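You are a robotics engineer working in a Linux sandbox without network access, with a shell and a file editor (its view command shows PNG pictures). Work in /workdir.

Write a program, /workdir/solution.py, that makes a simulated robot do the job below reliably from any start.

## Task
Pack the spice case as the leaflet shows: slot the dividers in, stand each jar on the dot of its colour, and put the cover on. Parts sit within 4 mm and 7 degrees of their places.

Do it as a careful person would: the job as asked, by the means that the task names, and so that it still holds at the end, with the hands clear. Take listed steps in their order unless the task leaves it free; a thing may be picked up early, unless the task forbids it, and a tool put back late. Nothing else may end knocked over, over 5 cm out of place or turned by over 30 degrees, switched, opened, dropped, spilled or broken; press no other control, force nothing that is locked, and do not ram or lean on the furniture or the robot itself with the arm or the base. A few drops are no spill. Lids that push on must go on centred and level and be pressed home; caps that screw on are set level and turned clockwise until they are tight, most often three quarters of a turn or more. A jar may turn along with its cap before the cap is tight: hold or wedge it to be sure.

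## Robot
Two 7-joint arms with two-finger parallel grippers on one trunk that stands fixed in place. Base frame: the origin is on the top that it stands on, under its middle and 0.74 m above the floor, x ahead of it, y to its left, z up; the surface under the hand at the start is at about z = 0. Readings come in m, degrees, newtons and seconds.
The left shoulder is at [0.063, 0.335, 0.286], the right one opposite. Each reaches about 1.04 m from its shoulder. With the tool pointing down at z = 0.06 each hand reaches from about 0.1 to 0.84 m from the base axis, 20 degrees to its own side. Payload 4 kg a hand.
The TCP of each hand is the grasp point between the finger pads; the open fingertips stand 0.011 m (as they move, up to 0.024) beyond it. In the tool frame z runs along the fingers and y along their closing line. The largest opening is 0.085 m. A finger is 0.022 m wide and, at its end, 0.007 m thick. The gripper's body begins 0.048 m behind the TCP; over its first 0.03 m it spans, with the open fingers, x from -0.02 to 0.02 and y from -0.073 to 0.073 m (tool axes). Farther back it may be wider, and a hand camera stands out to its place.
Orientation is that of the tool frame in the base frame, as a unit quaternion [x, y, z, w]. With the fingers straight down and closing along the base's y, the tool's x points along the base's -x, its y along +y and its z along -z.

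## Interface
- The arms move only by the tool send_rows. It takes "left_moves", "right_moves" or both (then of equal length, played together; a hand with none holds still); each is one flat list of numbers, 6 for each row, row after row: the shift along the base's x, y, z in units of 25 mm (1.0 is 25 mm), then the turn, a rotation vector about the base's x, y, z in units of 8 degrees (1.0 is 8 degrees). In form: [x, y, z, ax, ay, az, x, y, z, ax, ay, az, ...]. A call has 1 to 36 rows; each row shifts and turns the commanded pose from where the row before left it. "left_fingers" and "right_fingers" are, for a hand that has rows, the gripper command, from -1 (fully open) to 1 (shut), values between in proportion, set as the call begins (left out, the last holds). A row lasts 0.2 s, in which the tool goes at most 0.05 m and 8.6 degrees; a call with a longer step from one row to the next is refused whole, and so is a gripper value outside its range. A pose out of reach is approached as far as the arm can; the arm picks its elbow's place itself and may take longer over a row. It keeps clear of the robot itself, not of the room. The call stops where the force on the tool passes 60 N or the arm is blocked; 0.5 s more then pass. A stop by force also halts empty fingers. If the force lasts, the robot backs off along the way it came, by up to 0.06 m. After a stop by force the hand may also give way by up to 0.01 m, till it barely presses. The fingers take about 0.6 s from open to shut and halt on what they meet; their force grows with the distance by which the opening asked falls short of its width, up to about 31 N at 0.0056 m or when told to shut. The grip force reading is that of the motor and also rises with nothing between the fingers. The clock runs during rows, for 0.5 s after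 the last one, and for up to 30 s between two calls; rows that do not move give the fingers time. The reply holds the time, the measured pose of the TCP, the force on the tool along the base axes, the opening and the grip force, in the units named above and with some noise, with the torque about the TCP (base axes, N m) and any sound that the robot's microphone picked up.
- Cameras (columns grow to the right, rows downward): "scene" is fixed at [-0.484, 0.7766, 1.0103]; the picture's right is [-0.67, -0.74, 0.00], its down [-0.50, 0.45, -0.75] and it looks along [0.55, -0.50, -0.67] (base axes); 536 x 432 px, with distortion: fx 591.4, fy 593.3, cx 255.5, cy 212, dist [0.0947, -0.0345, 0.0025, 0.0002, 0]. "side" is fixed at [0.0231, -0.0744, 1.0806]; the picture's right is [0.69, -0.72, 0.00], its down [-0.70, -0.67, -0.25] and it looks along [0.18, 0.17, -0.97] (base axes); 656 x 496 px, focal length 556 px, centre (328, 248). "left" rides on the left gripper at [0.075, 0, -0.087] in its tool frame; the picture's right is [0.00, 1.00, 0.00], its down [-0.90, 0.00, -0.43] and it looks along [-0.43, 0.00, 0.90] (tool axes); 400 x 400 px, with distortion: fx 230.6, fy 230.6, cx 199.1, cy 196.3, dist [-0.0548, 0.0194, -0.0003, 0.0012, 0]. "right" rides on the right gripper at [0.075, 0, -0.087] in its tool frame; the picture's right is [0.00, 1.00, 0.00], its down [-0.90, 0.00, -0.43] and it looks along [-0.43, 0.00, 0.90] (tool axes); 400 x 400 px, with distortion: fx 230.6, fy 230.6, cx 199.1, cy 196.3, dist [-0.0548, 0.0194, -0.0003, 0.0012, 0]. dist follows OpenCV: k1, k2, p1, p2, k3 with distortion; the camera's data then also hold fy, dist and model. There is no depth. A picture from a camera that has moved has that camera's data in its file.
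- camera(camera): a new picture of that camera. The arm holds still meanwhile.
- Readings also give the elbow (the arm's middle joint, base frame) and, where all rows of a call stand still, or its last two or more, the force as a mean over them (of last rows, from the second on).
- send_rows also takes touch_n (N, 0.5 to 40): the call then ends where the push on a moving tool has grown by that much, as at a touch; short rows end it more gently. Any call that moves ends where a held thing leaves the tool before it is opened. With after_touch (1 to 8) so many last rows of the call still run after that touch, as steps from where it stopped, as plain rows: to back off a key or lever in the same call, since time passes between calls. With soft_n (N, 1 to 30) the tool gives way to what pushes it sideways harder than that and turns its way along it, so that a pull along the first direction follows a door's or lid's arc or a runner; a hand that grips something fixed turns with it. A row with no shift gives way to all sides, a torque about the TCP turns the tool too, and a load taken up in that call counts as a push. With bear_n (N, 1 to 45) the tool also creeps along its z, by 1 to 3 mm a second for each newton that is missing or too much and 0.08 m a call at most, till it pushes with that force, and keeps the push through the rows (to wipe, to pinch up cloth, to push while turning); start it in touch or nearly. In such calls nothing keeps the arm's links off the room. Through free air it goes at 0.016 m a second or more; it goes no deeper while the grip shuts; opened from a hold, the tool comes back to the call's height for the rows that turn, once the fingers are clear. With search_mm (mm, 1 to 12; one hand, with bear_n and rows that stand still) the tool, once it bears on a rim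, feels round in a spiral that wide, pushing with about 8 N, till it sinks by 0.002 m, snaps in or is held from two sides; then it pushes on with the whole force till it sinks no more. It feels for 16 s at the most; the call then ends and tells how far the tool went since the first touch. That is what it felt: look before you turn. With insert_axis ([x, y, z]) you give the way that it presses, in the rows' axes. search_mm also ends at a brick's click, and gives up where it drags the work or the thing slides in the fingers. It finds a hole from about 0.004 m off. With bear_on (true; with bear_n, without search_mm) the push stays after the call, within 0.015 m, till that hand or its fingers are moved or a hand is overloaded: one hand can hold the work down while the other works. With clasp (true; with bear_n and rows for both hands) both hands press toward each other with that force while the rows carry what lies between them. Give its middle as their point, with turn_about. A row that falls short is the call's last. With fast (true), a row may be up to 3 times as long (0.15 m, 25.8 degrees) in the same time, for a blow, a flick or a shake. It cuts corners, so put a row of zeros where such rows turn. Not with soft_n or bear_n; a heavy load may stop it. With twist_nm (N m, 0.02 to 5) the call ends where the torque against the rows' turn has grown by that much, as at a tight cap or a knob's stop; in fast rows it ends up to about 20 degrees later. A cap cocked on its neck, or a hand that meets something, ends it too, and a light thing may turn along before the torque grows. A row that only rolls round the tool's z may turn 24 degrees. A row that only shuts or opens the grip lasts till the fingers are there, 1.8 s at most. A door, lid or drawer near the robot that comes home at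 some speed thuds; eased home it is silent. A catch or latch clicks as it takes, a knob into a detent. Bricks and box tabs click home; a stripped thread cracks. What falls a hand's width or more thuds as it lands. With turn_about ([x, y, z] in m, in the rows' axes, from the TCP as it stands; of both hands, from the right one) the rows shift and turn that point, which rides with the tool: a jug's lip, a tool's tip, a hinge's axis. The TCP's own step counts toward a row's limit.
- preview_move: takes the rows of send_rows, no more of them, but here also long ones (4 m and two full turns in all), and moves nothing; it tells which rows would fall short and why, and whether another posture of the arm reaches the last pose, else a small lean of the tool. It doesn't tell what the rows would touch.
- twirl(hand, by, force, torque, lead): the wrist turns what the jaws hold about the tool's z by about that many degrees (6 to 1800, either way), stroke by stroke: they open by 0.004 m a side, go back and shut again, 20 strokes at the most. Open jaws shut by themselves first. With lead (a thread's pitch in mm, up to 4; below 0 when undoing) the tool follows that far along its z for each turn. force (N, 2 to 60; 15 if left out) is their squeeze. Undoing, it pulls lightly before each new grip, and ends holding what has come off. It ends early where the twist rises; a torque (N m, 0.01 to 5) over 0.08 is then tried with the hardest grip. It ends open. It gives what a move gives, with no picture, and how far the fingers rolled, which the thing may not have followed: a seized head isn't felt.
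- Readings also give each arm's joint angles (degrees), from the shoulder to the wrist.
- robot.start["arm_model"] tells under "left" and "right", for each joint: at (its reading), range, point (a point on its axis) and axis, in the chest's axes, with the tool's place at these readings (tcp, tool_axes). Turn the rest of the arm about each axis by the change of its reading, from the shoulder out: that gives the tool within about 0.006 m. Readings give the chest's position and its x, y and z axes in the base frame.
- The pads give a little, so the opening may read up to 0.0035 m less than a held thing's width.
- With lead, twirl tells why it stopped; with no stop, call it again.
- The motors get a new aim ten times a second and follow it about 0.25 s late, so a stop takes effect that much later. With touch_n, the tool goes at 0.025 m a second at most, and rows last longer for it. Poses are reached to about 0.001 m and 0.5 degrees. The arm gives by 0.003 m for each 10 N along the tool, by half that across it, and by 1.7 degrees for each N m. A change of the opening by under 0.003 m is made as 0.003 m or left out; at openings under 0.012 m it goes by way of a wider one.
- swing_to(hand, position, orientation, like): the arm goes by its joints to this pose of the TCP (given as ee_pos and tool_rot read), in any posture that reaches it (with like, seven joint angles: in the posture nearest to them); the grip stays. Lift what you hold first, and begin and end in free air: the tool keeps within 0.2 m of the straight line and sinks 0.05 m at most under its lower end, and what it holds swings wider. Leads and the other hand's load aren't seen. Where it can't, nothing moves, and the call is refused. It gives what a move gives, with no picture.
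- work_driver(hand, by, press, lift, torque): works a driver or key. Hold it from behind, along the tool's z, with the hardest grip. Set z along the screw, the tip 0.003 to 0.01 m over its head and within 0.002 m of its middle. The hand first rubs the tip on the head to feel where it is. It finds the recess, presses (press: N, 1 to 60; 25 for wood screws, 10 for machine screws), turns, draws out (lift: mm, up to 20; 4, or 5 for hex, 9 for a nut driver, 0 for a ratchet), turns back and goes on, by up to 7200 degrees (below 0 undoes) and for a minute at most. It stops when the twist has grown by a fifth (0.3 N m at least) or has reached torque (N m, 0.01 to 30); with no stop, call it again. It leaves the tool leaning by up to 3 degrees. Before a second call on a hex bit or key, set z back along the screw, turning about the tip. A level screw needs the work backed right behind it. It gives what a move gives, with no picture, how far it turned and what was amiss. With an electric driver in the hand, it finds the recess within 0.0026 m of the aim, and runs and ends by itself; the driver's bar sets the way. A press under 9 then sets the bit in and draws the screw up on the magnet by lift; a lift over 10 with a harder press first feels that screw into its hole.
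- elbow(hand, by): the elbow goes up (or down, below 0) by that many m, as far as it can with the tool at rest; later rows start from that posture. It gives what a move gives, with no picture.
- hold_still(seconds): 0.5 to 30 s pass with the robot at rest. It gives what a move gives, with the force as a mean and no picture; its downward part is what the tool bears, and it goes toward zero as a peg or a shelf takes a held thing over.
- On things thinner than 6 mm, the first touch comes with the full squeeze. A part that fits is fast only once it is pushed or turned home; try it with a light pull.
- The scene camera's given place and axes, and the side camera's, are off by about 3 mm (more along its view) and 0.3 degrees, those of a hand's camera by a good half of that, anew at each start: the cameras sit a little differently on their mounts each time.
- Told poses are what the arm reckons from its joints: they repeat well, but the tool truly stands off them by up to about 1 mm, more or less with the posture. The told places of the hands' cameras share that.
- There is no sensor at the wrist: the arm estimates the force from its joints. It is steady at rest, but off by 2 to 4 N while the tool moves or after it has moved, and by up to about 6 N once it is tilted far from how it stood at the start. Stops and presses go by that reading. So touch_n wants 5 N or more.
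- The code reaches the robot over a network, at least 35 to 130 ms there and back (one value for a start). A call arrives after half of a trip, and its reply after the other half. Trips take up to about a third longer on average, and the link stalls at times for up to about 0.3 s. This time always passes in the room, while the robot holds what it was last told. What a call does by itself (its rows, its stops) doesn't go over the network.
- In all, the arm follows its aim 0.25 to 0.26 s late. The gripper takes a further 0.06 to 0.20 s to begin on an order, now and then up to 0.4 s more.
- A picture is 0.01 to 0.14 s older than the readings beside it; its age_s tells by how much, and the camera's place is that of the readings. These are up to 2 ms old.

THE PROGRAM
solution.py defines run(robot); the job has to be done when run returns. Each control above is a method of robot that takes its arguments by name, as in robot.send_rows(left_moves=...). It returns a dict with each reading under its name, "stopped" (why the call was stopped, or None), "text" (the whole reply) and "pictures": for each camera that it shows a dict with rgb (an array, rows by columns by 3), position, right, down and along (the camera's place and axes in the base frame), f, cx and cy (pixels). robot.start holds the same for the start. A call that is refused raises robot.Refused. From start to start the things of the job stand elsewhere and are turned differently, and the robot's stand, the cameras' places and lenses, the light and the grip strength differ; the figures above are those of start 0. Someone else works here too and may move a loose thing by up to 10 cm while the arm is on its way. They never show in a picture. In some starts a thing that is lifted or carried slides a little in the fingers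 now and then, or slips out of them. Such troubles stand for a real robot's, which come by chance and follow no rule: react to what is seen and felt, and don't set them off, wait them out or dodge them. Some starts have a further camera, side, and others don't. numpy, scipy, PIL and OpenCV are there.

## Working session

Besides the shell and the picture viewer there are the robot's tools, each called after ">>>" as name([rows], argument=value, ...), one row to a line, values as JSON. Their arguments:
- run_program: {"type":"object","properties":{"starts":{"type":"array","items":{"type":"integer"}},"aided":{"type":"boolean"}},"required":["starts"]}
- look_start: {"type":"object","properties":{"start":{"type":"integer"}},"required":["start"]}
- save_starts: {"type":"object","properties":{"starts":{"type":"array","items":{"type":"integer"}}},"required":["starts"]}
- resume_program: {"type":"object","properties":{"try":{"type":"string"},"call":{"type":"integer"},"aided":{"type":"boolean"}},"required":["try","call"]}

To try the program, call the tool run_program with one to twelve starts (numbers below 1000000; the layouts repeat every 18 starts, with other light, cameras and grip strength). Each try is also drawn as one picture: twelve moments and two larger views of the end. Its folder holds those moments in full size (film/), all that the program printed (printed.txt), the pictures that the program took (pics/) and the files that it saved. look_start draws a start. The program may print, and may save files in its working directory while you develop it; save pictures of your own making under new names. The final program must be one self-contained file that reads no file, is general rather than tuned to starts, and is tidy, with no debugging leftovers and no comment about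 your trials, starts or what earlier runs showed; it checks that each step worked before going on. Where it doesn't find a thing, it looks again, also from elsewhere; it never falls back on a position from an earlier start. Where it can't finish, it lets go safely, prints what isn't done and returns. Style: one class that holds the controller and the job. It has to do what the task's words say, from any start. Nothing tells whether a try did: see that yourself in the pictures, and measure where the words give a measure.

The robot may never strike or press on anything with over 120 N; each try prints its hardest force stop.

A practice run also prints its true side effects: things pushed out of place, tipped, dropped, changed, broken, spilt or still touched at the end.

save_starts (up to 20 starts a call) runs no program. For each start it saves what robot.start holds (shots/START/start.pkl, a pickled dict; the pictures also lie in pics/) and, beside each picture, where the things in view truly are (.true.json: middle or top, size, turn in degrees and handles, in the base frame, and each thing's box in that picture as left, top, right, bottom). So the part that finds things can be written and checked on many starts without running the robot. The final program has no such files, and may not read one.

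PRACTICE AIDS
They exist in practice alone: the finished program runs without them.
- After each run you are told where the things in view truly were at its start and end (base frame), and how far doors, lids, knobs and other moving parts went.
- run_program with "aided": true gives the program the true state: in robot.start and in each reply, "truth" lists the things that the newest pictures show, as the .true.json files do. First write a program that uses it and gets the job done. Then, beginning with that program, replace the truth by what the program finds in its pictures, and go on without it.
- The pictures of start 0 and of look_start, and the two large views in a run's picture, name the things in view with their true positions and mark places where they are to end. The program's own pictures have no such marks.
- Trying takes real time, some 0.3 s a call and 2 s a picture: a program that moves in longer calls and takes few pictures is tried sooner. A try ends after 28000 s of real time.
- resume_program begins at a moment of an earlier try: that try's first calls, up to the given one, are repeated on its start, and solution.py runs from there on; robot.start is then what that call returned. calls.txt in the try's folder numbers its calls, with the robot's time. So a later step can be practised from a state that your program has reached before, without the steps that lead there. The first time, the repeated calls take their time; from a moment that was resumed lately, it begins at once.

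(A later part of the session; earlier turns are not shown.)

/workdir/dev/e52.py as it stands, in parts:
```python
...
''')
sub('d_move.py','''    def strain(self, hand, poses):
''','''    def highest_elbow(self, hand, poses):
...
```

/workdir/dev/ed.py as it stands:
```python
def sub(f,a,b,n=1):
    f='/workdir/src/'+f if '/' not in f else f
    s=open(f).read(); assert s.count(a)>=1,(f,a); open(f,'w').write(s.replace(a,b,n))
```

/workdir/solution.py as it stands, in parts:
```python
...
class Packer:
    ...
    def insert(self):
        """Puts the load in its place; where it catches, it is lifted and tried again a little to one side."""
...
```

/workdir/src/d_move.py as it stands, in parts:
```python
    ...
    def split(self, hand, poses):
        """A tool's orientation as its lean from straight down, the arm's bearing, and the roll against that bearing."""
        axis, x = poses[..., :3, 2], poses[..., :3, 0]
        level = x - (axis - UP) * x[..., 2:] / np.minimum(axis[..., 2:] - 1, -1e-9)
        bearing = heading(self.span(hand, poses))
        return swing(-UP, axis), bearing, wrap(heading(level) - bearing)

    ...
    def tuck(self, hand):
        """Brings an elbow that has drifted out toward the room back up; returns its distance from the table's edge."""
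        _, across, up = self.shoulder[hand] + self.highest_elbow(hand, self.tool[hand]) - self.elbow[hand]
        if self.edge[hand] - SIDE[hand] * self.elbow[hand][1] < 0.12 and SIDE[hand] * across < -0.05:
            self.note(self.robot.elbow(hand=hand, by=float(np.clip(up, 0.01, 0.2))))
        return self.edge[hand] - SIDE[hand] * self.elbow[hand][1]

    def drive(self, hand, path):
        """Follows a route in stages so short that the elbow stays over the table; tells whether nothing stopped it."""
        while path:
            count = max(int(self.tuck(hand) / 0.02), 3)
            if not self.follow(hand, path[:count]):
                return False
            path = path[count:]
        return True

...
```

```bash
cd /workdir; for r in runs/033_*; do echo $r $(grep -c TUCK $r/log.txt) tucks $(grep -c " OUT " $r/log.txt) out; grep -E "fence|HANDOVER|handover|take False|END|REFUSED" $r/log.txt | cut -c1-60 | tr '\n' ';'; echo; grep -E "TUCK| OUT " $r/log.txt | cut -c1-190 | head -12; done
```

```text
runs/033_start101 3 tucks 22 out
 40   75 fence 0.795; 40   75 fence -0.46;673 1124 END ['long divider', 'mint', 'turmeric', 'paprika',;
158  261   OUT right [ 0.14 -0.52  0.65] edge 0.46 drive drive
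159  263   TUCK right [ 0.14 -0.52  0.65] -> [ 0.11 -0.39  0.7 ] top [ 0.1  -0.33  0.7 ] tool moved 0.5 mm 0.2 deg, 2.1 s [-47.  11. -54. 131.  12.  43.  76.]
162  267   OUT right [ 0.15 -0.44  0.68] edge 0.46 take take
164  269   OUT right [ 0.15 -0.44  0.68] edge 0.46 take pick
165  270   OUT right [ 0.16 -0.44  0.68] edge 0.46 settle take
166  271   OUT right [ 0.16 -0.44  0.68] edge 0.46 settle take
167  272   OUT right [ 0.16 -0.44  0.68] edge 0.46 settle take
168  274   OUT right [ 0.19 -0.45  0.67] edge 0.46 settle take
169  275   OUT right [ 0.19 -0.44  0.67] edge 0.46 settle take
170  276   OUT right [ 0.19 -0.45  0.67] edge 0.46 settle take
171  277   OUT right [ 0.19 -0.45  0.67] edge 0.46 take pick
172  279   OUT right [ 0.13 -0.43  0.69] edge 0.46 pick advance
runs/033_start155 4 tucks 10 out
 39   76 fence 0.795; 39   76 fence -0.46;563  964 END ['long divider', 'mint', 'turmeric', 'paprika',;
160  272   OUT right [ 0.11 -0.43  0.69] edge 0.46 drive drive
161  274   TUCK right [ 0.11 -0.43  0.69] -> [ 0.1 -0.4  0.7] top [ 0.1  -0.33  0.7 ] tool moved 0.8 mm 0.2 deg, 1.4 s [-52.  12. -59. 131.  14.  43.  74.]
164  278   OUT right [ 0.15 -0.45  0.68] edge 0.46 take take
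166  279   OUT right [ 0.15 -0.45  0.68] edge 0.46 take pick
167  281   OUT right [ 0.16 -0.45  0.68] edge 0.46 settle take
168  283   OUT right [ 0.19 -0.45  0.67] edge 0.46 settle take
169  284   OUT right [ 0.19 -0.45  0.67] edge 0.46 settle take
170  285   OUT right [ 0.19 -0.45  0.67] edge 0.46 settle take
171  286   OUT right [ 0.19 -0.45  0.67] edge 0.46 take pick
172  288   OUT right [ 0.13 -0.44  0.69] edge 0.46 pick advance
173  290   TUCK right [ 0.13 -0.44  0.69] -> [ 0.13 -0.41  0.69] top [ 0.14 -0.35  0.7 ] tool moved 0.4 mm 0.0 deg, 1.5 s [-44.  16. -37. 134.  18.  34.  83.]
176  294   TUCK right [ 0.14 -0.37  0.7 ] -> [ 0.13 -0.34  0.7 ] top [ 0.11 -0.31  0.7 ] tool moved 1.2 mm 0.6 deg, 1.6 s [ -6.  10. -32. 124.   8.  48.  82.]
runs/033_start205 3 tucks 2 out
 43   87 fence 0.795; 43   87 fence -0.55;310  503   take False width 0.0848 [-57.6, 4.4, -22.8, 133.1;529  887 HANDOVER pepper;552  922   handover True;611 1014 END ['long divider', 'paprika', 'mint', 'turmeric',;
 35   70   OUT right [ 0.2  -0.56  0.61] edge 0.5 drive drive
 37   73   TUCK right [ 0.2  -0.56  0.61] -> [-0.03 -0.45  0.68] top [-0.06 -0.41  0.68] tool moved 0.5 mm 0.1 deg, 2.9 s [-120.   22. -158.  122.   27.   78.   90.]
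335  549   OUT right [ 0.2  -0.56  0.61] edge 0.55 drive drive
337  552   TUCK right [ 0.2  -0.56  0.61] -> [-0.03 -0.46  0.68] top [-0.06 -0.41  0.68] tool moved 0.3 mm 0.1 deg, 2.9 s [-118.   22. -157.  122.   27.   78.   89.]
402  656   TUCK right [ 0.29 -0.48  0.6 ] -> [ 0.3  -0.44  0.61] top [ 0.31 -0.39  0.62] tool moved 0.1 mm 0.2 deg, 1.4 s [-23.  39. -17.  88.  13.  55. 122.]
runs/033_start57 0 tucks 0 out
 39   75 fence 0.71; 39   75 fence -0.65;427  738 HANDOVER pepper;448  768   handover True;477  823 HANDOVER salt;500  859   handover True;553  934 END ['long divider', 'turmeric', 'paprika', 'mint',;
```

```bash
cd /workdir && python - <<'EOF'
import sys; sys.path.insert(0,'dev')
from ed import sub
sub('d_move.py','count = max(int(self.tuck(hand) / 0.02), 3)','count = max(int(self.tuck(hand) / 0.03), 3)')
sub('d_move.py','"""Follows a route in stages so short that the elbow stays over the table; tells whether nothing stopped it."""','"""Follows a route in stages, shorter as the elbow nears the table\'s edge; tells whether nothing stopped it."""')
EOF
rm -rf src_v9; cp -r src src_v9; dev/build.sh final; cp solution.py dev/final_v9.py; awk 'length>120' solution.py | wc -l; grep -nE "open\(|pickle|truth|Debug|print\(|^class |^def run" solution.py; python -m pyflakes solution.py 2>&1 | head
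```

```text
1812 solution.py
0
161:class Packer:
1801:            print("The case is packed.")
1804:            print(f"Stopped: {reason}. Not packed: {', '.join(left)}.")
1811:def run(robot):
python3.13: No module named pyflakes
```

>>> run_program(starts=[5400,5401,5402,5403,5404,5405])

```text
start 5400: the program ran to its end; ended at 634 s after 422 calls; force stops 0; side effects: none; picture: runs/034_start5400/film.png
truly, at the start (base frame, m): spice case middle [0.323, 0.063, 0.025], turned 121.0 degrees; long divider middle [0.307, 0.373, 0.031], turned -90.0 degrees; cross divider middle [0.237, 0.44, 0.031], turned -90.0 degrees; cross divider middle [0.238, 0.304, 0.031], turned -90.0 degrees; turmeric jar middle [0.184, -0.273, 0.04], turned 110.0 degrees; paprika jar middle [0.399, -0.159, 0.044], turned 17.0 degrees; mint jar middle [0.111, -0.008, 0.035], turned -18.0 degrees; salt jar middle [0.45, -0.242, 0.044], turned -73.0 degrees; pepper jar middle [0.24, -0.15, 0.044], turned 3.0 degrees; sumac jar middle [0.32, -0.121, 0.044], turned -180.0 degrees; spice case cover middle [0.472, 0.391, 0.047], turned 0.0 degrees; spice case leaflet middle [0.605, 0.07, 0.133], turned -90.0 degrees; divider board middle [0.342, 0.373, 0.013], turned -90.0 degrees; jar board middle [0.345, -0.22, 0.005], turned -90.0 degrees; teal t-shirt middle [0.364, 0.654, 0.04], its own corners (two of the hem, then the upper outer ends) [[0.424, 0.68, 0.005], [0.373, 0.633, 0.005], [0.257, 0.666, 0.005], [0.339, 0.694, 0.005]], the middle of its top edge [0.348, 0.673, 0.083], 17% lying open; clothes basket middle [0.345, 0.642, 0.045], turned -90.0 degrees
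truly, at the end (base frame, m): spice case middle [0.323, 0.063, 0.025], turned 121.0 degrees; long divider middle [0.323, 0.063, 0.026], turned 121.0 degrees; cross divider middle [0.337, 0.038, 0.026], turned -149.0 degrees; cross divider middle [0.308, 0.088, 0.026], turned -149.0 degrees; turmeric jar middle [0.328, -0.001, 0.039], turned 96.0 degrees; paprika jar middle [0.298, 0.048, 0.039], turned 47.0 degrees; mint jar middle [0.269, 0.097, 0.039], turned -17.0 degrees; salt jar middle [0.376, 0.028, 0.039], turned -27.0 degrees; pepper jar middle [0.347, 0.077, 0.039], turned 4.0 degrees; sumac jar middle [0.318, 0.127, 0.039], turned -164.0 degrees; spice case cover middle [0.323, 0.064, 0.065], turned -59.0 degrees; divider board middle [0.342, 0.373, 0.013], turned -90.0 degrees; jar board middle [0.345, -0.22, 0.005], turned -90.0 degrees; teal t-shirt middle [0.364, 0.654, 0.04], its own corners (two of the hem, then the upper outer ends) [[0.424, 0.68, 0.005], [0.373, 0.633, 0.005], [0.257, 0.666, 0.005], [0.339, 0.694, 0.005]], the middle of its top edge [0.348, 0.673, 0.083], 17% lying open; clothes basket middle [0.345, 0.642, 0.045], turned -90.0 degrees; spice case leaflet middle [0.605, 0.07, 0.133], turned -90.0 degrees
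The case is packed.

start 5401: the program ran to its end; ended at 599 s after 405 calls; force stops 0; side effects: none; picture: runs/034_start5401/film.png
truly, at the start (base frame, m): spice case middle [0.347, -0.073, 0.025], turned -119.0 degrees; long divider middle [0.306, 0.225, 0.031], turned -91.0 degrees; cross divider middle [0.238, 0.294, 0.031], turned -91.0 degrees; cross divider middle [0.235, 0.158, 0.031], turned -91.0 degrees; turmeric jar middle [0.139, -0.151, 0.035], turned 105.0 degrees; paprika jar middle [0.27, -0.314, 0.044], turned 51.0 degrees; mint jar middle [0.374, -0.571, 0.035], turned 136.0 degrees; salt jar middle [0.161, -0.518, 0.035], turned -169.0 degrees; pepper jar middle [0.345, -0.467, 0.044], turned -12.0 degrees; sumac jar middle [0.154, -0.448, 0.025], turned 96.0 degrees; spice case cover middle [0.454, 0.234, 0.047], turned -175.0 degrees; spice case leaflet middle [0.605, -0.08, 0.133], turned -90.0 degrees
truly, at the end (base frame, m): spice case middle [0.347, -0.073, 0.025], turned -120.0 degrees; long divider middle [0.347, -0.073, 0.026], turned -120.0 degrees; cross divider middle [0.333, -0.097, 0.026], turned 150.0 degrees; cross divider middle [0.362, -0.048, 0.026], turned -30.0 degrees; turmeric jar middle [0.4, -0.038, 0.039], turned 75.0 degrees; paprika jar middle [0.371, -0.087, 0.039], turned 97.0 degrees; mint jar middle [0.343, -0.137, 0.039], turned -163.0 degrees; pepper jar middle [0.322, -0.059, 0.039], turned 49.0 degrees; sumac jar middle [0.294, -0.109, 0.039], turned 169.0 degrees; spice case cover middle [0.346, -0.074, 0.065], turned 61.0 degrees; jar board middle [0.345, -0.37, 0.005], turned -90.0 degrees; teal t-shirt middle [0.363, 0.504, 0.04], its own corners (two of the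 hem, then the upper outer ends) [[0.424, 0.53, 0.005], [0.373, 0.483, 0.005], [0.257, 0.516, 0.005], [0.339, 0.544, 0.005]], the middle of its top edge [0.348, 0.523, 0.083], 17% lying open; clothes basket middle [0.345, 0.492, 0.045], turned -90.0 degrees; divider board middle [0.341, 0.224, 0.013], turned -91.0 degrees; spice case leaflet middle [0.605, -0.08, 0.133], turned -90.0 degrees
The case is packed.

start 5402: the program ran to its end; ended at 563 s after 379 calls; force stops 0; side effects: none; picture: runs/034_start5402/film.png
truly, at the start (base frame, m): spice case middle [0.354, -0.023, 0.025], turned -32.0 degrees; long divider middle [0.289, 0.28, 0.031], turned -91.0 degrees; cross divider middle [0.221, 0.349, 0.031], turned -91.0 degrees; cross divider middle [0.218, 0.213, 0.031], turned -91.0 degrees; turmeric jar middle [0.269, -0.448, 0.044], turned -103.0 degrees; paprika jar middle [0.357, -0.217, 0.044], turned -63.0 degrees; mint jar middle [0.175, -0.21, 0.04], turned -104.0 degrees; salt jar middle [0.433, -0.434, 0.044], turned -38.0 degrees; pepper jar middle [0.21, -0.376, 0.044], turned -168.0 degrees; sumac jar middle [0.455, -0.197, 0.044], turned 81.0 degrees; spice case cover middle [0.411, 0.293, 0.047], turned 11.0 degrees; spice case leaflet middle [0.605, -0.03, 0.133], turned -90.0 degrees; jar board middle [0.343, -0.321, 0.005], turned -87.0 degrees; divider board middle [0.324, 0.279, 0.013], turned -91.0 degrees
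truly, at the end (base frame, m): spice case middle [0.354, -0.023, 0.025], turned -31.0 degrees; long divider middle [0.355, -0.023, 0.026], turned 149.0 degrees; cross divider middle [0.33, -0.008, 0.026], turned -121.0 degrees; cross divider middle [0.38, -0.038, 0.026], turned -121.0 degrees; turmeric jar middle [0.32, 0.031, 0.039], turned -15.0 degrees; paprika jar middle [0.369, -0.001, 0.039], turned -34.0 degrees; mint jar middle [0.416, -0.029, 0.039], turned -121.0 degrees; salt jar middle [0.29, -0.019, 0.039], turned 20.0 degrees; pepper jar middle [0.34, -0.049, 0.039], turned -124.0 degrees; sumac jar middle [0.389, -0.078, 0.039], turned 79.0 degrees; spice case cover middle [0.354, -0.024, 0.065], turned -32.0 degrees; jar board middle [0.343, -0.321, 0.005], turned -87.0 degrees; divider board middle [0.324, 0.279, 0.013], turned -91.0 degrees; teal t-shirt middle [0.364, 0.554, 0.04], its own corners (two of the hem, then the upper outer ends) [[0.424, 0.58, 0.005], [0.373, 0.533, 0.005], [0.257, 0.566, 0.005], [0.339, 0.594, 0.005]], the middle of its top edge [0.348, 0.573, 0.083], 17% lying open; clothes basket middle [0.345, 0.542, 0.045], turned -90.0 degrees
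The case is packed.

start 5403: the program ran to its end; ended at 584 s after 388 calls; force stops 0; side effects: none; picture: runs/034_start5403/film.png
truly, at the start (base frame, m): spice case middle [0.335, -0.084, 0.025], turned 166.0 degrees; long divider middle [0.31, 0.21, 0.031], turned -90.0 degrees; cross divider middle [0.24, 0.278, 0.031], turned -90.0 degrees; cross divider middle [0.24, 0.142, 0.031], turned -90.0 degrees; turmeric jar middle [0.291, -0.533, 0.04], turned -35.0 degrees; paprika jar middle [0.269, -0.26, 0.044], turned -86.0 degrees; mint jar middle [0.06, -0.15, 0.035], turned -23.0 degrees; salt jar middle [0.471, -0.452, 0.044], turned -102.0 degrees; pepper jar middle [0.34, -0.286, 0.044], turned 110.0 degrees; sumac jar middle [0.218, -0.382, 0.044], turned -143.0 degrees; spice case cover middle [0.462, 0.28, 0.047], turned 13.0 degrees; spice case leaflet middle [0.605, -0.08, 0.133], turned -90.0 degrees; divider board middle [0.345, 0.21, 0.013], turned -90.0 degrees; jar board middle [0.341, -0.377, 0.005], turned -88.0 degrees
truly, at the end (base frame, m): spice case middle [0.335, -0.085, 0.025], turned 167.0 degrees; long divider middle [0.335, -0.085, 0.026], turned 166.0 degrees; cross divider middle [0.363, -0.093, 0.026], turned -104.0 degrees; cross divider middle [0.307, -0.078, 0.026], turned -104.0 degrees; paprika jar middle [0.328, -0.113, 0.039], turned -84.0 degrees; mint jar middle [0.273, -0.1, 0.039], turned -82.0 degrees; salt jar middle [0.397, -0.071, 0.039], turned -40.0 degrees; pepper jar middle [0.341, -0.059, 0.039], turned 142.0 degrees; sumac jar middle [0.286, -0.044, 0.039], turned -66.0 degrees; spice case cover middle [0.335, -0.086, 0.065], turned -13.0 degrees; teal t-shirt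 middle [0.364, 0.504, 0.04], its own corners (two of the hem, then the upper outer ends) [[0.424, 0.53, 0.005], [0.373, 0.483, 0.005], [0.257, 0.516, 0.005], [0.339, 0.544, 0.005]], the middle of its top edge [0.348, 0.523, 0.083], 17% lying open; jar board middle [0.341, -0.377, 0.005], turned -88.0 degrees; clothes basket middle [0.345, 0.492, 0.045], turned -90.0 degrees; divider board middle [0.345, 0.21, 0.013], turned -90.0 degrees; spice case leaflet middle [0.605, -0.08, 0.133], turned -90.0 degrees
The case is packed.

start 5404: the program ran to its end; ended at 619 s after 399 calls; force stops 0; side effects: none; picture: runs/034_start5404/film.png
truly, at the start (base frame, m): spice case middle [0.36, -0.099, 0.025], turned -95.0 degrees; long divider middle [0.308, 0.217, 0.031], turned -87.0 degrees; cross divider middle [0.235, 0.282, 0.031], turned -87.0 degrees; cross divider middle [0.241, 0.146, 0.031], turned -87.0 degrees; turmeric jar middle [0.298, -0.483, 0.044], turned 24.0 degrees; paprika jar middle [0.196, -0.401, 0.044], turned -11.0 degrees; mint jar middle [0.438, -0.564, 0.039], turned -135.0 degrees; salt jar middle [0.118, -0.176, 0.035], turned 131.0 degrees; pepper jar middle [0.342, -0.304, 0.044], turned 176.0 degrees; sumac jar middle [0.583, -0.376, 0.035], turned 48.0 degrees; spice case cover middle [0.487, 0.264, 0.046], turned 4.0 degrees; spice case leaflet middle [0.605, -0.08, 0.133], turned -90.0 degrees; jar board middle [0.332, -0.389, 0.005], turned -97.0 degrees; divider board middle [0.343, 0.219, 0.013], turned -87.0 degrees
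truly, at the end (base frame, m): spice case middle [0.36, -0.1, 0.025], turned -95.0 degrees; long divider middle [0.36, -0.099, 0.026], turned -95.0 degrees; cross divider middle [0.357, -0.128, 0.026], turned 175.0 degrees; cross divider middle [0.363, -0.071, 0.026], turned -5.0 degrees; turmeric jar middle [0.394, -0.045, 0.039], turned 94.0 degrees; paprika jar middle [0.387, -0.102, 0.039], turned 29.0 degrees; mint jar middle [0.383, -0.159, 0.039], turned -65.0 degrees; salt jar middle [0.336, -0.041, 0.039], turned 111.0 degrees; pepper jar middle [0.332, -0.097, 0.039], turned -144.0 degrees; sumac jar middle [0.326, -0.154, 0.039], turned 102.0 degrees; spice case cover middle [0.361, -0.1, 0.065], turned -95.0 degrees; teal t-shirt middle [0.363, 0.504, 0.04], its own corners (two of the hem, then the upper outer ends) [[0.424, 0.53, 0.005], [0.373, 0.483, 0.005], [0.257, 0.516, 0.005], [0.339, 0.544, 0.005]], the middle of its top edge [0.348, 0.523, 0.083], 17% lying open; jar board middle [0.332, -0.389, 0.005], turned -97.0 degrees; clothes basket middle [0.345, 0.492, 0.045], turned -90.0 degrees; divider board middle [0.342, 0.219, 0.013], turned -88.0 degrees; spice case leaflet middle [0.605, -0.08, 0.133], turned -90.0 degrees
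The case is packed.

start 5405: the program ran to its end; ended at 636 s after 423 calls; force stops 0; side effects: none; picture: runs/034_start5405/film.png
truly, at the start (base frame, m): spice case middle [0.356, 0.125, 0.025], turned -43.0 degrees; long divider middle [0.312, 0.415, 0.031], turned -90.0 degrees; cross divider middle [0.242, 0.484, 0.031], turned -90.0 degrees; cross divider middle [0.241, 0.348, 0.031], turned -90.0 degrees; turmeric jar middle [0.337, -0.271, 0.044], turned 104.0 degrees; paprika jar middle [0.43, -0.379, 0.035], turned -137.0 degrees; mint jar middle [0.268, -0.136, 0.044], turned -157.0 degrees; salt jar middle [0.405, -0.132, 0.044], turned -133.0 degrees; pepper jar middle [0.062, -0.182, 0.035], turned -9.0 degrees; sumac jar middle [0.513, -0.208, 0.035], turned 117.0 degrees; spice case cover middle [0.415, 0.414, 0.047], turned -90.0 degrees; spice case leaflet middle [0.605, 0.12, 0.133], turned -90.0 degrees; jar board middle [0.341, -0.196, 0.005], turned -90.0 degrees; divider board middle [0.347, 0.415, 0.013], turned -90.0 degrees; teal t-shirt middle [0.364, 0.704, 0.04], its own corners (two of the hem, then the upper outer ends) [[0.424, 0.73, 0.005], [0.373, 0.683, 0.005], [0.257, 0.716, 0.005], [0.339, 0.744, 0.005]], the middle of its top edge [0.348, 0.723, 0.083], 17% lying open; clothes basket middle [0.345, 0.692, 0.045], turned -90.0 degrees
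truly, at the end (base frame, m): spice case middle [0.356, 0.125, 0.025], turned -43.0 degrees; long divider middle [0.357, 0.125, 0.026], turned 137.0 degrees; cross divider middle [0.336, 0.145, 0.026], turned -133.0 degrees; cross divider middle [0.377, 0.106, 0.026], turned -133.0 degrees; turmeric jar middle [0.334, 0.186, 0.039], turned 151.0 degrees; paprika jar middle [0.375, 0.146, 0.039], turned -91.0 degrees; mint jar middle [0.417, 0.107, 0.039], turned -141.0 degrees; salt jar middle [0.295, 0.144, 0.039], turned -101.0 degrees; pepper jar middle [0.336, 0.104, 0.039], turned -83.0 degrees; sumac jar middle [0.377, 0.065, 0.039], turned 149.0 degrees; spice case cover middle [0.356, 0.125, 0.065], turned 136.0 degrees; divider board middle [0.345, 0.415, 0.013], turned -90.0 degrees; jar board middle [0.341, -0.196, 0.005], turned -90.0 degrees; spice case leaflet middle [0.605, 0.12, 0.133], turned -90.0 degrees; clothes basket middle [0.345, 0.692, 0.045], turned -90.0 degrees; teal t-shirt middle [0.364, 0.704, 0.04], its own corners (two of the hem, then the upper outer ends) [[0.424, 0.73, 0.005], [0.373, 0.683, 0.005], [0.257, 0.716, 0.005], [0.339, 0.744, 0.005]], the middle of its top edge [0.348, 0.723, 0.083], 17% lying open
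The case is packed.
```

```bash
cd /workdir && cat dev/judge.py | head -30; python dev/judge.py <<'EOF'
5400 323 63 121 323 63 121 337 38 -149 308 88 -149 328 -1 298 48 269 97 376 28 347 77 318 127 323 64 -59
5401 347 -73 -120 347 -73 -120 333 -97 150 362 -48 -30 400 -38 371 -87 343 -137 nan nan 322 -59 294 -109 346 -74 61
5402 354 -23 -31 355 -23 149 330 -8 -121 380 -38 -121 320 31 369 -1 416 -29 290 -19 340 -49 389 -78 354 -24 -32
5403 335 -85 167 335 -85 166 363 -93 -104 307 -78 -104 nan nan 328 -113 273 -100 397 -71 341 -59 286 -44 335 -86 -13
5404 360 -100 -95 360 -99 -95 357 -128 175 363 -71 -5 394 -45 387 -102 383 -159 336 -41 332 -97 326 -154 361 -100 -95
5405 356 125 -43 357 125 137 336 145 -133 377 106 -133 334 186 375 146 417 107 295 144 336 104 377 65 356 125 136
EOF
for r in runs/034_*; do echo $r slips $(grep -c hold_still $r/calls.txt) elbow $(grep -c elbow $r/calls.txt) pics $(ls $r/pics/*.png | wc -l); done
python - <<'EOF'
import cv2,glob,numpy as np
rows=[]
for s in (5401,5403):
    fs=sorted(glob.glob(f'runs/034_start{s}/pics/*.png'))
    sel=[fs[i] for i in (-12,-11,-10,-9)]
    row=[]
    for f in sel:
        im=cv2.resize(cv2.imread(f),(320,320)); cv2.putText(im,f'{s} '+f.split('/')[-1][:-4],(3,14),0,0.45,(255,255,255),1); row.append(im)
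    rows.append(np.hstack(row))
cv2.imwrite('view/v.png',np.vstack(rows))
EOF
```

```text
# each line: start, case x y yaw, long x y yaw, cross x y yaw, cross x y yaw, turmeric paprika mint salt pepper sumac (x y each), cover x y yaw   (mm)
import sys, numpy as np
for line in sys.stdin:
    if not line.strip(): continue
    s,*v=line.split(); v=np.array(v,float); c=v[:2]; a=np.radians(v[2]); R=np.array([[np.cos(a),np.sin(a)],[-np.sin(a),np.cos(a)]])
    L=lambda p:R@(p-c); yaw=lambda y,o:abs((y-v[2]-o+90)%180-90)
    d=[np.linalg.norm(L(v[3:5]))]+[np.hypot(abs(L(v[i:i+2])[0])-28.5,L(v[i:i+2])[1]) for i in (6,9)]
    j=[np.linalg.norm(L(v[12+2*k:14+2*k])-(57*(k%3-1),28.5*(1-2*(k//3)))) for k in range(6)]
    cv=np.linalg.norm(L(v[24:26])); an=max(yaw(v[5],0),yaw(v[8],90),yaw(v[11],90),yaw(v[26],0))
    print(s,'div %.1f jar %.1f cover %.1f angle %.0f'%(max(d),max(j),cv,an),'OK' if max(d+j+[cv])<4 and an<7 else 'BAD')
5400 div 0.9 jar 1.1 cover 1.0 angle 0 OK
5401 div 0.8 jar 0.9 cover 1.4 angle 1 OK
5402 div 1.6 jar 2.5 cover 1.0 angle 1 OK
5403 div 1.6 jar nan cover 1.0 angle 1 OK
5404 div 1.0 jar 1.5 cover 1.0 angle 0 OK
5405 div 1.0 jar 1.3 cover 0.0 angle 1 OK
runs/034_start5400 slips 0 elbow 0 pics 102
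runs/034_start5401 slips 0 elbow 0 pics 106
runs/034_start5402 slips 0 elbow 0 pics 102
runs/034_start5403 slips 0 elbow 0 pics 106
runs/034_start5404 slips 0 elbow 0 pics 102
runs/034_start5405 slips 0 elbow 0 pics 102
```

View /workdir/view/v.png

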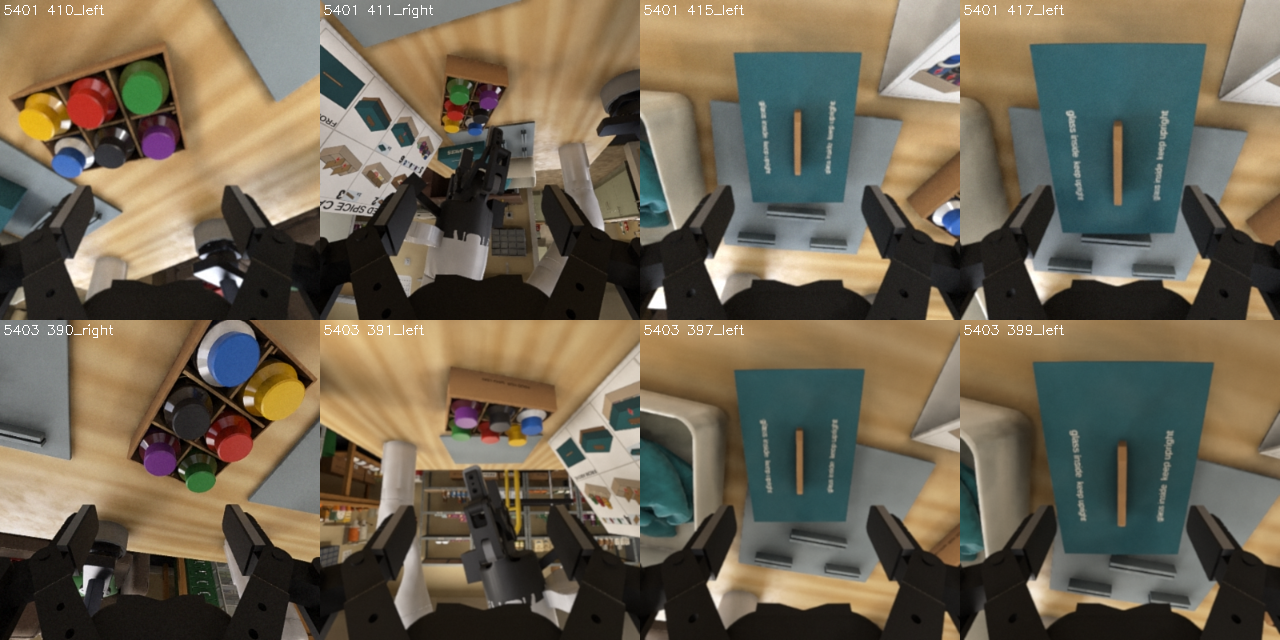

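>>> run_program(starts=[5406,5407,5408,5409,5410,5411])

```text
start 5406: the program ran to its end; ended at 1759 s after 896 calls; force stops 0; side effects: none; picture: runs/035_start5406/film.png
truly, at the start (base frame, m): spice case middle [0.378, 0.054, 0.025], turned -153.0 degrees; long divider middle [0.312, 0.305, 0.031], turned -88.0 degrees; cross divider middle [0.24, 0.37, 0.031], turned -88.0 degrees; cross divider middle [0.245, 0.234, 0.031], turned -88.0 degrees; turmeric jar middle [0.324, -0.408, 0.04], turned -75.0 degrees; paprika jar middle [0.386, -0.09, 0.039], turned -153.0 degrees; mint jar middle [0.274, -0.066, 0.025], turned 10.0 degrees; salt jar middle [0.437, -0.22, 0.044], turned -80.0 degrees; pepper jar middle [0.497, -0.292, 0.039], turned -47.0 degrees; sumac jar middle [0.199, -0.059, 0.035], turned -17.0 degrees; spice case cover middle [0.496, 0.359, 0.046], turned 154.0 degrees; divider board middle [0.347, 0.306, 0.013], turned -88.0 degrees; spice case leaflet middle [0.605, 0.02, 0.133], turned -90.0 degrees; jar board middle [0.33, -0.254, 0.005], turned -86.0 degrees
truly, at the end (base frame, m): spice case middle [0.379, 0.054, 0.025], turned -151.0 degrees; long divider middle [0.38, 0.054, 0.026], turned 29.0 degrees; cross divider middle [0.266, 0.308, 0.011], turned -87.0 degrees; cross divider middle [0.242, 0.22, 0.031], turned -85.0 degrees; turmeric jar middle [0.324, -0.408, 0.04], turned -75.0 degrees; paprika jar middle [0.386, -0.09, 0.039], turned -153.0 degrees; mint jar middle [0.274, -0.066, 0.025], turned 10.0 degrees; salt jar middle [0.437, -0.22, 0.044], turned -80.0 degrees; pepper jar middle [0.497, -0.292, 0.039], turned -47.0 degrees; sumac jar middle [0.199, -0.059, 0.035],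 turned -17.0 degrees; spice case cover middle [0.49, 0.358, 0.046], turned 156.0 degrees; divider board middle [0.341, 0.296, 0.013], turned -85.0 degrees; jar board middle [0.33, -0.254, 0.005], turned -86.0 degrees; teal t-shirt middle [0.364, 0.604, 0.04], its own corners (two of the hem, then the upper outer ends) [[0.424, 0.63, 0.005], [0.373, 0.583, 0.005], [0.257, 0.616, 0.005], [0.339, 0.644, 0.005]], the middle of its top edge [0.348, 0.623, 0.083], 17% lying open; clothes basket middle [0.345, 0.592, 0.045], turned -90.0 degrees
Stopped: the first cross divider does not go into its place. Not packed: first cross divider, second cross divider, mint, paprika, turmeric, sumac, pepper, salt, cover.

start 5407: the program ran to its end; ended at 634 s after 413 calls; force stops 0; side effects: none; picture: runs/035_start5407/film.png
truly, at the start (base frame, m): spice case middle [0.371, 0.054, 0.025], turned 86.0 degrees; long divider middle [0.305, 0.315, 0.031], turned -95.0 degrees; cross divider middle [0.242, 0.389, 0.031], turned -95.0 degrees; cross divider middle [0.23, 0.254, 0.031], turned -95.0 degrees; turmeric jar middle [0.417, -0.157, 0.044], turned 91.0 degrees; paprika jar middle [0.196, -0.04, 0.035], turned 170.0 degrees; mint jar middle [0.253, -0.226, 0.044], turned -22.0 degrees; salt jar middle [0.557, -0.443, 0.035], turned 73.0 degrees; pepper jar middle [0.188, -0.304, 0.04], turned 107.0 degrees; sumac jar middle [0.258, -0.475, 0.035], turned 77.0 degrees; spice case cover middle [0.453, 0.328, 0.047], turned 170.0 degrees; jar board middle [0.345, -0.27, 0.005], turned -90.0 degrees; spice case leaflet middle [0.605, 0.02, 0.133], turned -90.0 degrees; divider board middle [0.34, 0.312, 0.013], turned -95.0 degrees
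truly, at the end (base frame, m): spice case middle [0.375, 0.053, 0.025], turned 86.0 degrees; long divider middle [0.376, 0.053, 0.026], turned -94.0 degrees; cross divider middle [0.374, 0.025, 0.026], turned 176.0 degrees; cross divider middle [0.378, 0.081, 0.026], turned -4.0 degrees; turmeric jar middle [0.344, -0.001, 0.039], turned 87.0 degrees; paprika jar middle [0.346, 0.055, 0.039], turned 167.0 degrees; mint jar middle [0.35, 0.112, 0.039], turned 19.0 degrees; salt jar middle [0.399, -0.006, 0.039], turned 130.0 degrees; pepper jar middle [0.404, 0.051, 0.039], turned -106.0 degrees; sumac jar middle [0.408, 0.107, 0.039], turned 133.0 degrees; spice case cover middle [0.375, 0.052, 0.065], turned 86.0 degrees; divider board middle [0.339, 0.312, 0.013], turned -95.0 degrees; jar board middle [0.345, -0.27, 0.005], turned -90.0 degrees; teal t-shirt middle [0.364, 0.604, 0.04], its own corners (two of the hem, then the upper outer ends) [[0.424, 0.63, 0.005], [0.373, 0.583, 0.005], [0.257, 0.616, 0.005], [0.339, 0.644, 0.005]], the middle of its top edge [0.348, 0.623, 0.083], 17% lying open; clothes basket middle [0.345, 0.592, 0.045], turned -90.0 degrees
The case is packed.

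start 5408: the program ran to its end; ended at 888 s after 525 calls; force stops 0; side effects: none; picture: runs/035_start5408/film.png
truly, at the start (base frame, m): spice case middle [0.328, -0.068, 0.025], turned 127.0 degrees; long divider middle [0.309, 0.222, 0.031], turned -93.0 degrees; cross divider middle [0.243, 0.293, 0.031], turned -93.0 degrees; cross divider middle [0.236, 0.158, 0.031], turned -93.0 degrees; turmeric jar middle [0.234, -0.465, 0.044], turned 93.0 degrees; paprika jar middle [0.392, -0.471, 0.044], turned 99.0 degrees; mint jar middle [0.103, -0.182, 0.035], turned -133.0 degrees; salt jar middle [0.242, -0.309, 0.044], turned 101.0 degrees; pepper jar middle [0.337, -0.231, 0.04], turned 174.0 degrees; sumac jar middle [0.138, -0.482, 0.039], turned -33.0 degrees; spice case cover middle [0.46, 0.266, 0.047], turned 2.0 degrees; spice case leaflet middle [0.605, -0.08, 0.133], turned -90.0 degrees; divider board middle [0.344, 0.22, 0.013], turned -93.0 degrees; jar board middle [0.293, -0.392, 0.005], turned -83.0 degrees
truly, at the end (base frame, m): spice case middle [0.33, -0.067, 0.025], turned 127.0 degrees; long divider middle [0.331, -0.067, 0.026], turned -53.0 degrees; cross divider middle [0.313, -0.044, 0.026], turned -143.0 degrees; cross divider middle [0.347, -0.09, 0.026], turned -143.0 degrees; turmeric jar middle [0.341, -0.129, 0.039], turned 161.0 degrees; paprika jar middle [0.307, -0.084, 0.039], turned 166.0 degrees; mint jar middle [0.273, -0.039, 0.039], turned -111.0 degrees; salt jar middle [0.387, -0.096, 0.039], turned 124.0 degrees; pepper jar middle [0.354, -0.05, 0.039], turned -179.0 degrees; sumac jar middle [0.32, -0.006, 0.039], turned -174.0 degrees; spice case cover middle [0.331, -0.067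, 0.065], turned -53.0 degrees; teal t-shirt middle [0.364, 0.504, 0.04], its own corners (two of the hem, then the upper outer ends) [[0.424, 0.53, 0.005], [0.373, 0.483, 0.005], [0.257, 0.516, 0.005], [0.339, 0.544, 0.005]], the middle of its top edge [0.348, 0.523, 0.083], 17% lying open; jar board middle [0.293, -0.392, 0.005], turned -83.0 degrees; clothes basket middle [0.345, 0.492, 0.045], turned -90.0 degrees; divider board middle [0.343, 0.221, 0.013], turned -93.0 degrees; spice case leaflet middle [0.605, -0.08, 0.133], turned -90.0 degrees
The case is packed.

start 5409: the program ran to its end; ended at 628 s after 411 calls; force stops 0; side effects: none; picture: runs/035_start5409/film.png
truly, at the start (base frame, m): spice case middle [0.336, -0.085, 0.025], turned 27.0 degrees; long divider middle [0.31, 0.21, 0.031], turned -90.0 degrees; cross divider middle [0.24, 0.278, 0.031], turned -90.0 degrees; cross divider middle [0.24, 0.142, 0.031], turned -90.0 degrees; turmeric jar middle [0.217, -0.576, 0.035], turned -23.0 degrees; paprika jar middle [0.43, -0.32, 0.044], turned -24.0 degrees; mint jar middle [0.351, -0.27, 0.044], turned 123.0 degrees; salt jar middle [0.48, -0.524, 0.04], turned -20.0 degrees; pepper jar middle [0.039, -0.177, 0.035], turned 162.0 degrees; sumac jar middle [0.154, -0.475, 0.025], turned 84.0 degrees; spice case cover middle [0.428, 0.278, 0.047], turned -175.0 degrees; spice case leaflet middle [0.604, -0.056, 0.133], turned -89.0 degrees; divider board middle [0.345, 0.21, 0.013], turned -90.0 degrees; jar board middle [0.345, -0.37, 0.005], turned -90.0 degrees
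truly, at the end (base frame, m): spice case middle [0.337, -0.086, 0.025], turned 27.0 degrees; long divider middle [0.338, -0.086, 0.026], turned -152.0 degrees; cross divider middle [0.363, -0.072, 0.026], turned -62.0 degrees; cross divider middle [0.312, -0.099, 0.026], turned -63.0 degrees; turmeric jar middle [0.273, -0.087, 0.039], turned 94.0 degrees; paprika jar middle [0.324, -0.06, 0.039], turned 18.0 degrees; mint jar middle [0.374, -0.034, 0.039], turned 150.0 degrees; salt jar middle [0.3, -0.137, 0.039], turned 52.0 degrees; pepper jar middle [0.349, -0.112, 0.039], turned 99.0 degrees; sumac jar middle [0.402, -0.084, 0.039], turned -22.0 degrees; spice case cover middle [0.338, -0.086, 0.065], turned -152.0 degrees; jar board middle [0.345, -0.37, 0.005], turned -90.0 degrees; teal t-shirt middle [0.364, 0.504, 0.04], its own corners (two of the hem, then the upper outer ends) [[0.424, 0.53, 0.005], [0.373, 0.483, 0.005], [0.257, 0.516, 0.005], [0.339, 0.544, 0.005]], the middle of its top edge [0.348, 0.523, 0.083], 17% lying open; clothes basket middle [0.345, 0.492, 0.045], turned -90.0 degrees; divider board middle [0.345, 0.21, 0.013], turned -90.0 degrees; spice case leaflet middle [0.604, -0.056, 0.133], turned -89.0 degrees
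The case is packed.

start 5410: the program ran to its end; ended at 578 s after 382 calls; force stops 0; side effects: none; picture: runs/035_start5410/film.png
truly, at the start (base frame, m): spice case middle [0.297, -0.005, 0.025], turned 165.0 degrees; long divider middle [0.308, 0.311, 0.031], turned -94.0 degrees; cross divider middle [0.243, 0.384, 0.031], turned -94.0 degrees; cross divider middle [0.233, 0.248, 0.031], turned -94.0 degrees; turmeric jar middle [0.375, -0.437, 0.035], turned -77.0 degrees; paprika jar middle [0.239, -0.452, 0.035], turned -48.0 degrees; mint jar middle [0.444, 0.091, 0.035], turned -2.0 degrees; salt jar middle [0.124, -0.053, 0.035], turned -47.0 degrees; pepper jar middle [0.091, 0.094, 0.035], turned 156.0 degrees; sumac jar middle [0.259, -0.195, 0.044], turned 151.0 degrees; spice case cover middle [0.411, 0.303, 0.047], turned -94.0 degrees; divider board middle [0.343, 0.308, 0.013], turned -94.0 degrees; spice case leaflet middle [0.605, 0.02, 0.133], turned -90.0 degrees; jar board middle [0.329, -0.26, 0.005], turned -90.0 degrees; teal t-shirt middle [0.363, 0.604, 0.04], its own corners (two of the hem, then the upper outer ends) [[0.424, 0.63, 0.005], [0.373, 0.583, 0.005], [0.257, 0.616, 0.005], [0.339, 0.644, 0.005]], the middle of its top edge [0.348, 0.623, 0.083], 17% lying open; clothes basket middle [0.345, 0.592, 0.045], turned -90.0 degrees
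truly, at the end (base frame, m): spice case middle [0.297, -0.006, 0.025], turned 165.0 degrees; long divider middle [0.298, -0.006, 0.026], turned 165.0 degrees; cross divider middle [0.271, 0.002, 0.026], turned -105.0 degrees; cross divider middle [0.325, -0.013, 0.026], turned -105.0 degrees; turmeric jar middle [0.345, -0.048, 0.039], turned -16.0 degrees; paprika jar middle [0.289, -0.033, 0.039], turned -3.0 degrees; mint jar middle [0.235, -0.019, 0.039], turned -31.0 degrees; salt jar middle [0.359, 0.007, 0.039], turned -62.0 degrees; pepper jar middle [0.304, 0.021, 0.039], turned 171.0 degrees; sumac jar middle [0.249, 0.036, 0.039], turned -179.0 degrees; spice case cover middle [0.297, -0.007, 0.065], turned 165.0 degrees; divider board middle [0.342, 0.308, 0.013], turned -94.0 degrees; jar board middle [0.329, -0.26, 0.005], turned -90.0 degrees; teal t-shirt middle [0.363, 0.604, 0.04], its own corners (two of the hem, then the upper outer ends) [[0.424, 0.63, 0.005], [0.373, 0.583, 0.005], [0.257, 0.616, 0.005], [0.339, 0.644, 0.005]], the middle of its top edge [0.348, 0.623, 0.083], 17% lying open; clothes basket middle [0.345, 0.592, 0.045], turned -90.0 degrees
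The case is packed.

start 5411: the program ran to its end; ended at 789 s after 533 calls; force stops 0; side effects: none; picture: runs/035_start5411/film.png
truly, at the start (base frame, m): spice case middle [0.297, 0.177, 0.025], turned 7.0 degrees; long divider middle [0.286, 0.408, 0.031], turned -87.0 degrees; cross divider middle [0.212, 0.472, 0.031], turned -87.0 degrees; cross divider middle [0.22, 0.336, 0.031], turned -87.0 degrees; turmeric jar middle [0.399, -0.297, 0.044], turned 102.0 degrees; paprika jar middle [0.477, -0.211, 0.044], turned 8.0 degrees; mint jar middle [0.316, -0.39, 0.035], turned -55.0 degrees; salt jar middle [0.255, -0.06, 0.044], turned 24.0 degrees; pepper jar middle [0.369, -0.043, 0.044], turned -133.0 degrees; sumac jar middle [0.351, 0.04, 0.035], turned 162.0 degrees; spice case cover middle [0.477, 0.451, 0.045], turned 92.0 degrees; jar board middle [0.345, -0.17, 0.005], turned -90.0 degrees; spice case leaflet middle [0.602, 0.111, 0.133], turned -89.0 degrees; divider board middle [0.321, 0.41, 0.013], turned -87.0 degrees
truly, at the end (base frame, m): spice case middle [0.297, 0.173, 0.025], turned 8.0 degrees; long divider middle [0.297, 0.174, 0.026], turned -172.0 degrees; cross divider middle [0.325, 0.178, 0.026], turned -82.0 degrees; cross divider middle [0.269, 0.169, 0.026], turned -82.0 degrees; turmeric jar middle [0.236, 0.193, 0.039], turned 171.0 degrees; paprika jar middle [0.292, 0.202, 0.039], turned 62.0 degrees; mint jar middle [0.348, 0.21, 0.039], turned -16.0 degrees; salt jar middle [0.243, 0.137, 0.039], turned 51.0 degrees; pepper jar middle [0.301, 0.145, 0.039], turned -110.0 degrees; sumac jar middle [0.358, 0.156, 0.039], turned 156.0 degrees; spice case cover middle [0.298, 0.173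, 0.065], turned 9.0 degrees; divider board middle [0.319, 0.41, 0.013], turned -87.0 degrees; jar board middle [0.345, -0.17, 0.005], turned -90.0 degrees; spice case leaflet middle [0.602, 0.111, 0.133], turned -89.0 degrees; clothes basket middle [0.345, 0.692, 0.045], turned -90.0 degrees; teal t-shirt middle [0.364, 0.704, 0.04], its own corners (two of the hem, then the upper outer ends) [[0.424, 0.73, 0.005], [0.373, 0.683, 0.005], [0.257, 0.716, 0.005], [0.339, 0.744, 0.005]], the middle of its top edge [0.348, 0.723, 0.083], 17% lying open
The case is packed.
```

View /workdir/runs/035_start5406/film.png

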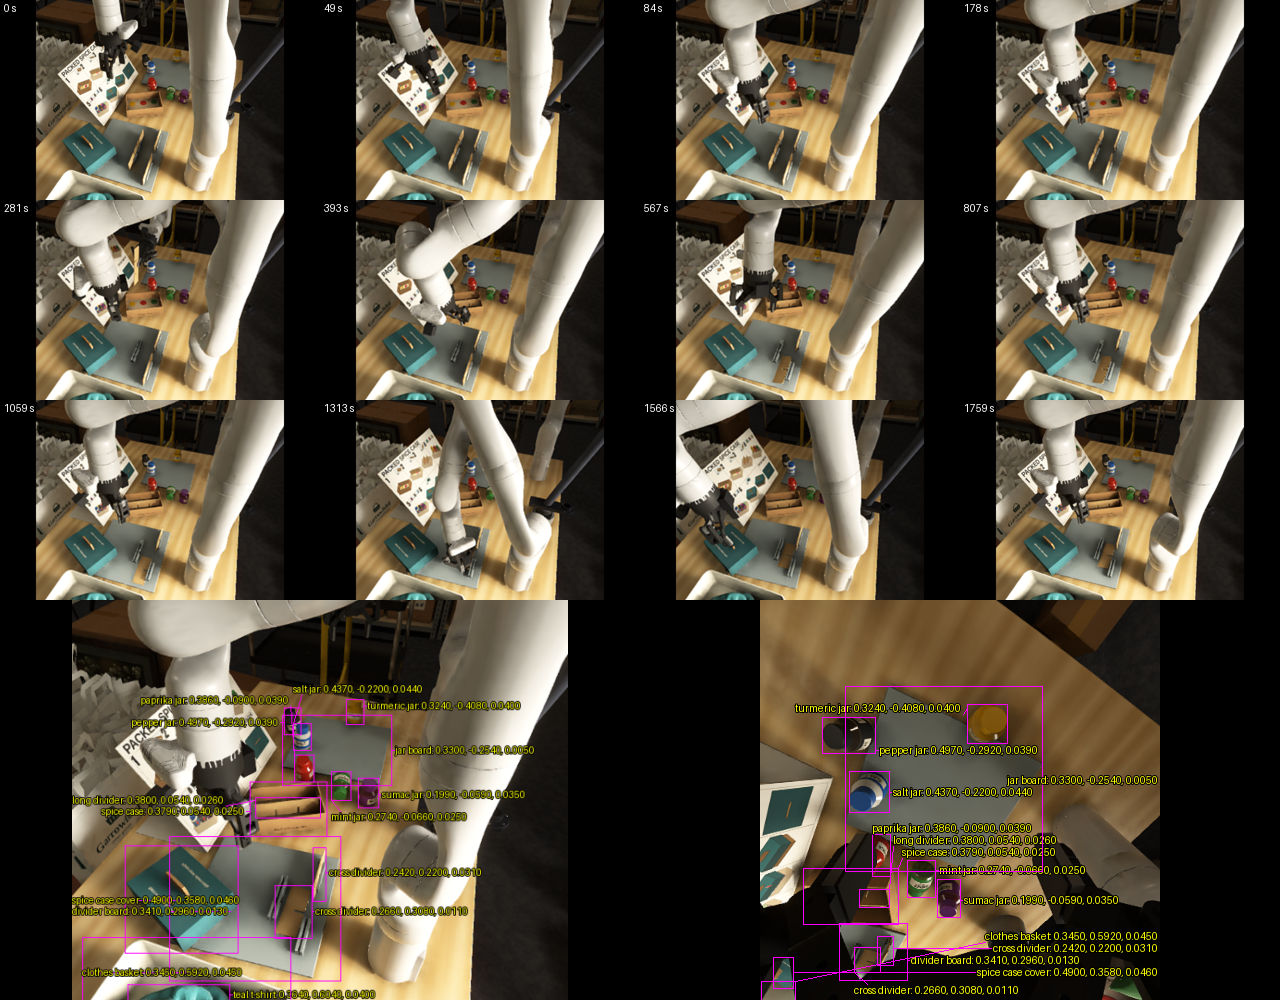

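```bash
cd /workdir; python dev/judge.py <<'EOF'
5407 375 53 86 376 53 -94 374 25 176 378 81 -4 344 -1 346 55 350 112 399 -6 404 51 408 107 375 52 86
5408 330 -67 127 331 -67 -53 313 -44 -143 347 -90 -143 341 -129 307 -84 273 -39 387 -96 354 -50 320 -6 331 -67 -53
5409 337 -86 27 338 -86 -152 363 -72 -62 312 -99 -63 273 -87 324 -60 374 -34 300 -137 349 -112 402 -84 338 -86 -152
5410 297 -6 165 298 -6 165 271 2 -105 325 -13 -105 345 -48 289 -33 235 -19 359 7 304 21 249 36 297 -7 165
5411 297 173 8 297 174 -172 325 178 -82 269 169 -82 236 193 292 202 348 210 243 137 301 145 358 156 298 173 9
EOF
for r in runs/035_*; do echo $r slips $(grep -c hold_still $r/calls.txt) elbow $(grep -c elbow $r/calls.txt); done; grep hold_still runs/035_start5406/calls.txt; ls runs/035_start5406/pics/*.png | xargs -n1 basename | sed 's/.png//;s/_left/L/;s/_right/R/' | tr '\n' ' '
```

```text
5407 div 1.1 jar 1.7 cover 1.0 angle 0 OK
5408 div 1.0 jar 2.3 cover 1.0 angle 0 OK
5409 div 1.2 jar 2.0 cover 1.0 angle 1 OK
5410 div 1.7 jar 0.8 cover 1.0 angle 0 OK
5411 div 1.1 jar 3.3 cover 1.0 angle 1 OK
runs/035_start5406 slips 0 elbow 0
runs/035_start5407 slips 0 elbow 3
runs/035_start5408 slips 2 elbow 0
runs/035_start5409 slips 0 elbow 0
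runs/035_start5410 slips 0 elbow 0
runs/035_start5411 slips 0 elbow 0
000L 000R 000_scene 000_side 015L 021L 025L 029L 033L 038R 044R 047R 050R 056R 064L 067L 080L 084L 086L 088L 091L 094R 099R 101R 103R 108R 115L 118L 121L 125L 127L 141L 142L 145L 146L 153R 155R 176R 177L 180R 181L 184R 185L 189R 190L 198L 200L 216L 220L 222L 224L 226L 229R 234R 236R 238R 242R 249L 252L 256L 260L 262L 282L 283R 288L 289R 291L 292R 295L 296R 302L 303R 305L 306R 309L 310R 315L 316R 318L 319R 322L 323R 328L 329R 332L 333R 336L 337R 342L 343R 345L 346R 349L 350R 355L 356R 367L 379L 382L 384L 386L 388L 392R 396R 399R 401R 405R 411L 415L 418L 422L 424L 433L 436L 438L 440L 443L 447R 451R 453R 455R 459R 465L 469L 473L 476L 478L 485L 488L 490L 492L 494L 497R 501R 503R 505R 509R 516L 519L 523L 526L 528L 535L 538L 540L 542L 544L 547R 551R 553R 555R 559R 566L 569L 573L 586L 589L 591L 593L 595L 599R 604R 606R 608R 612R 618L 621L 625L 640L 643L 645L 647L 649L 653R 658R 660R 662R 666R 672L 675L 679L 686R 688R 700L 703L 705L 707L 709L 712R 716R 718R 720R 725R 731L 734L 738L 752L 755L 757L 759L 761L 764R 768R 770R 772R 776R 782L 785L 789L 793L 801L 804L 806L 808L 810L 813R 817R 819R 821R 825R 831L 836L 841L 847R 849R 861L 865L 867L 869L 871L 874R 878R 880R 882R 886R 892L 895L 899L 902L 911L 914L 916L 918L 920L 924R 928R 930R 932R 936R 942L 945L 949L 
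```

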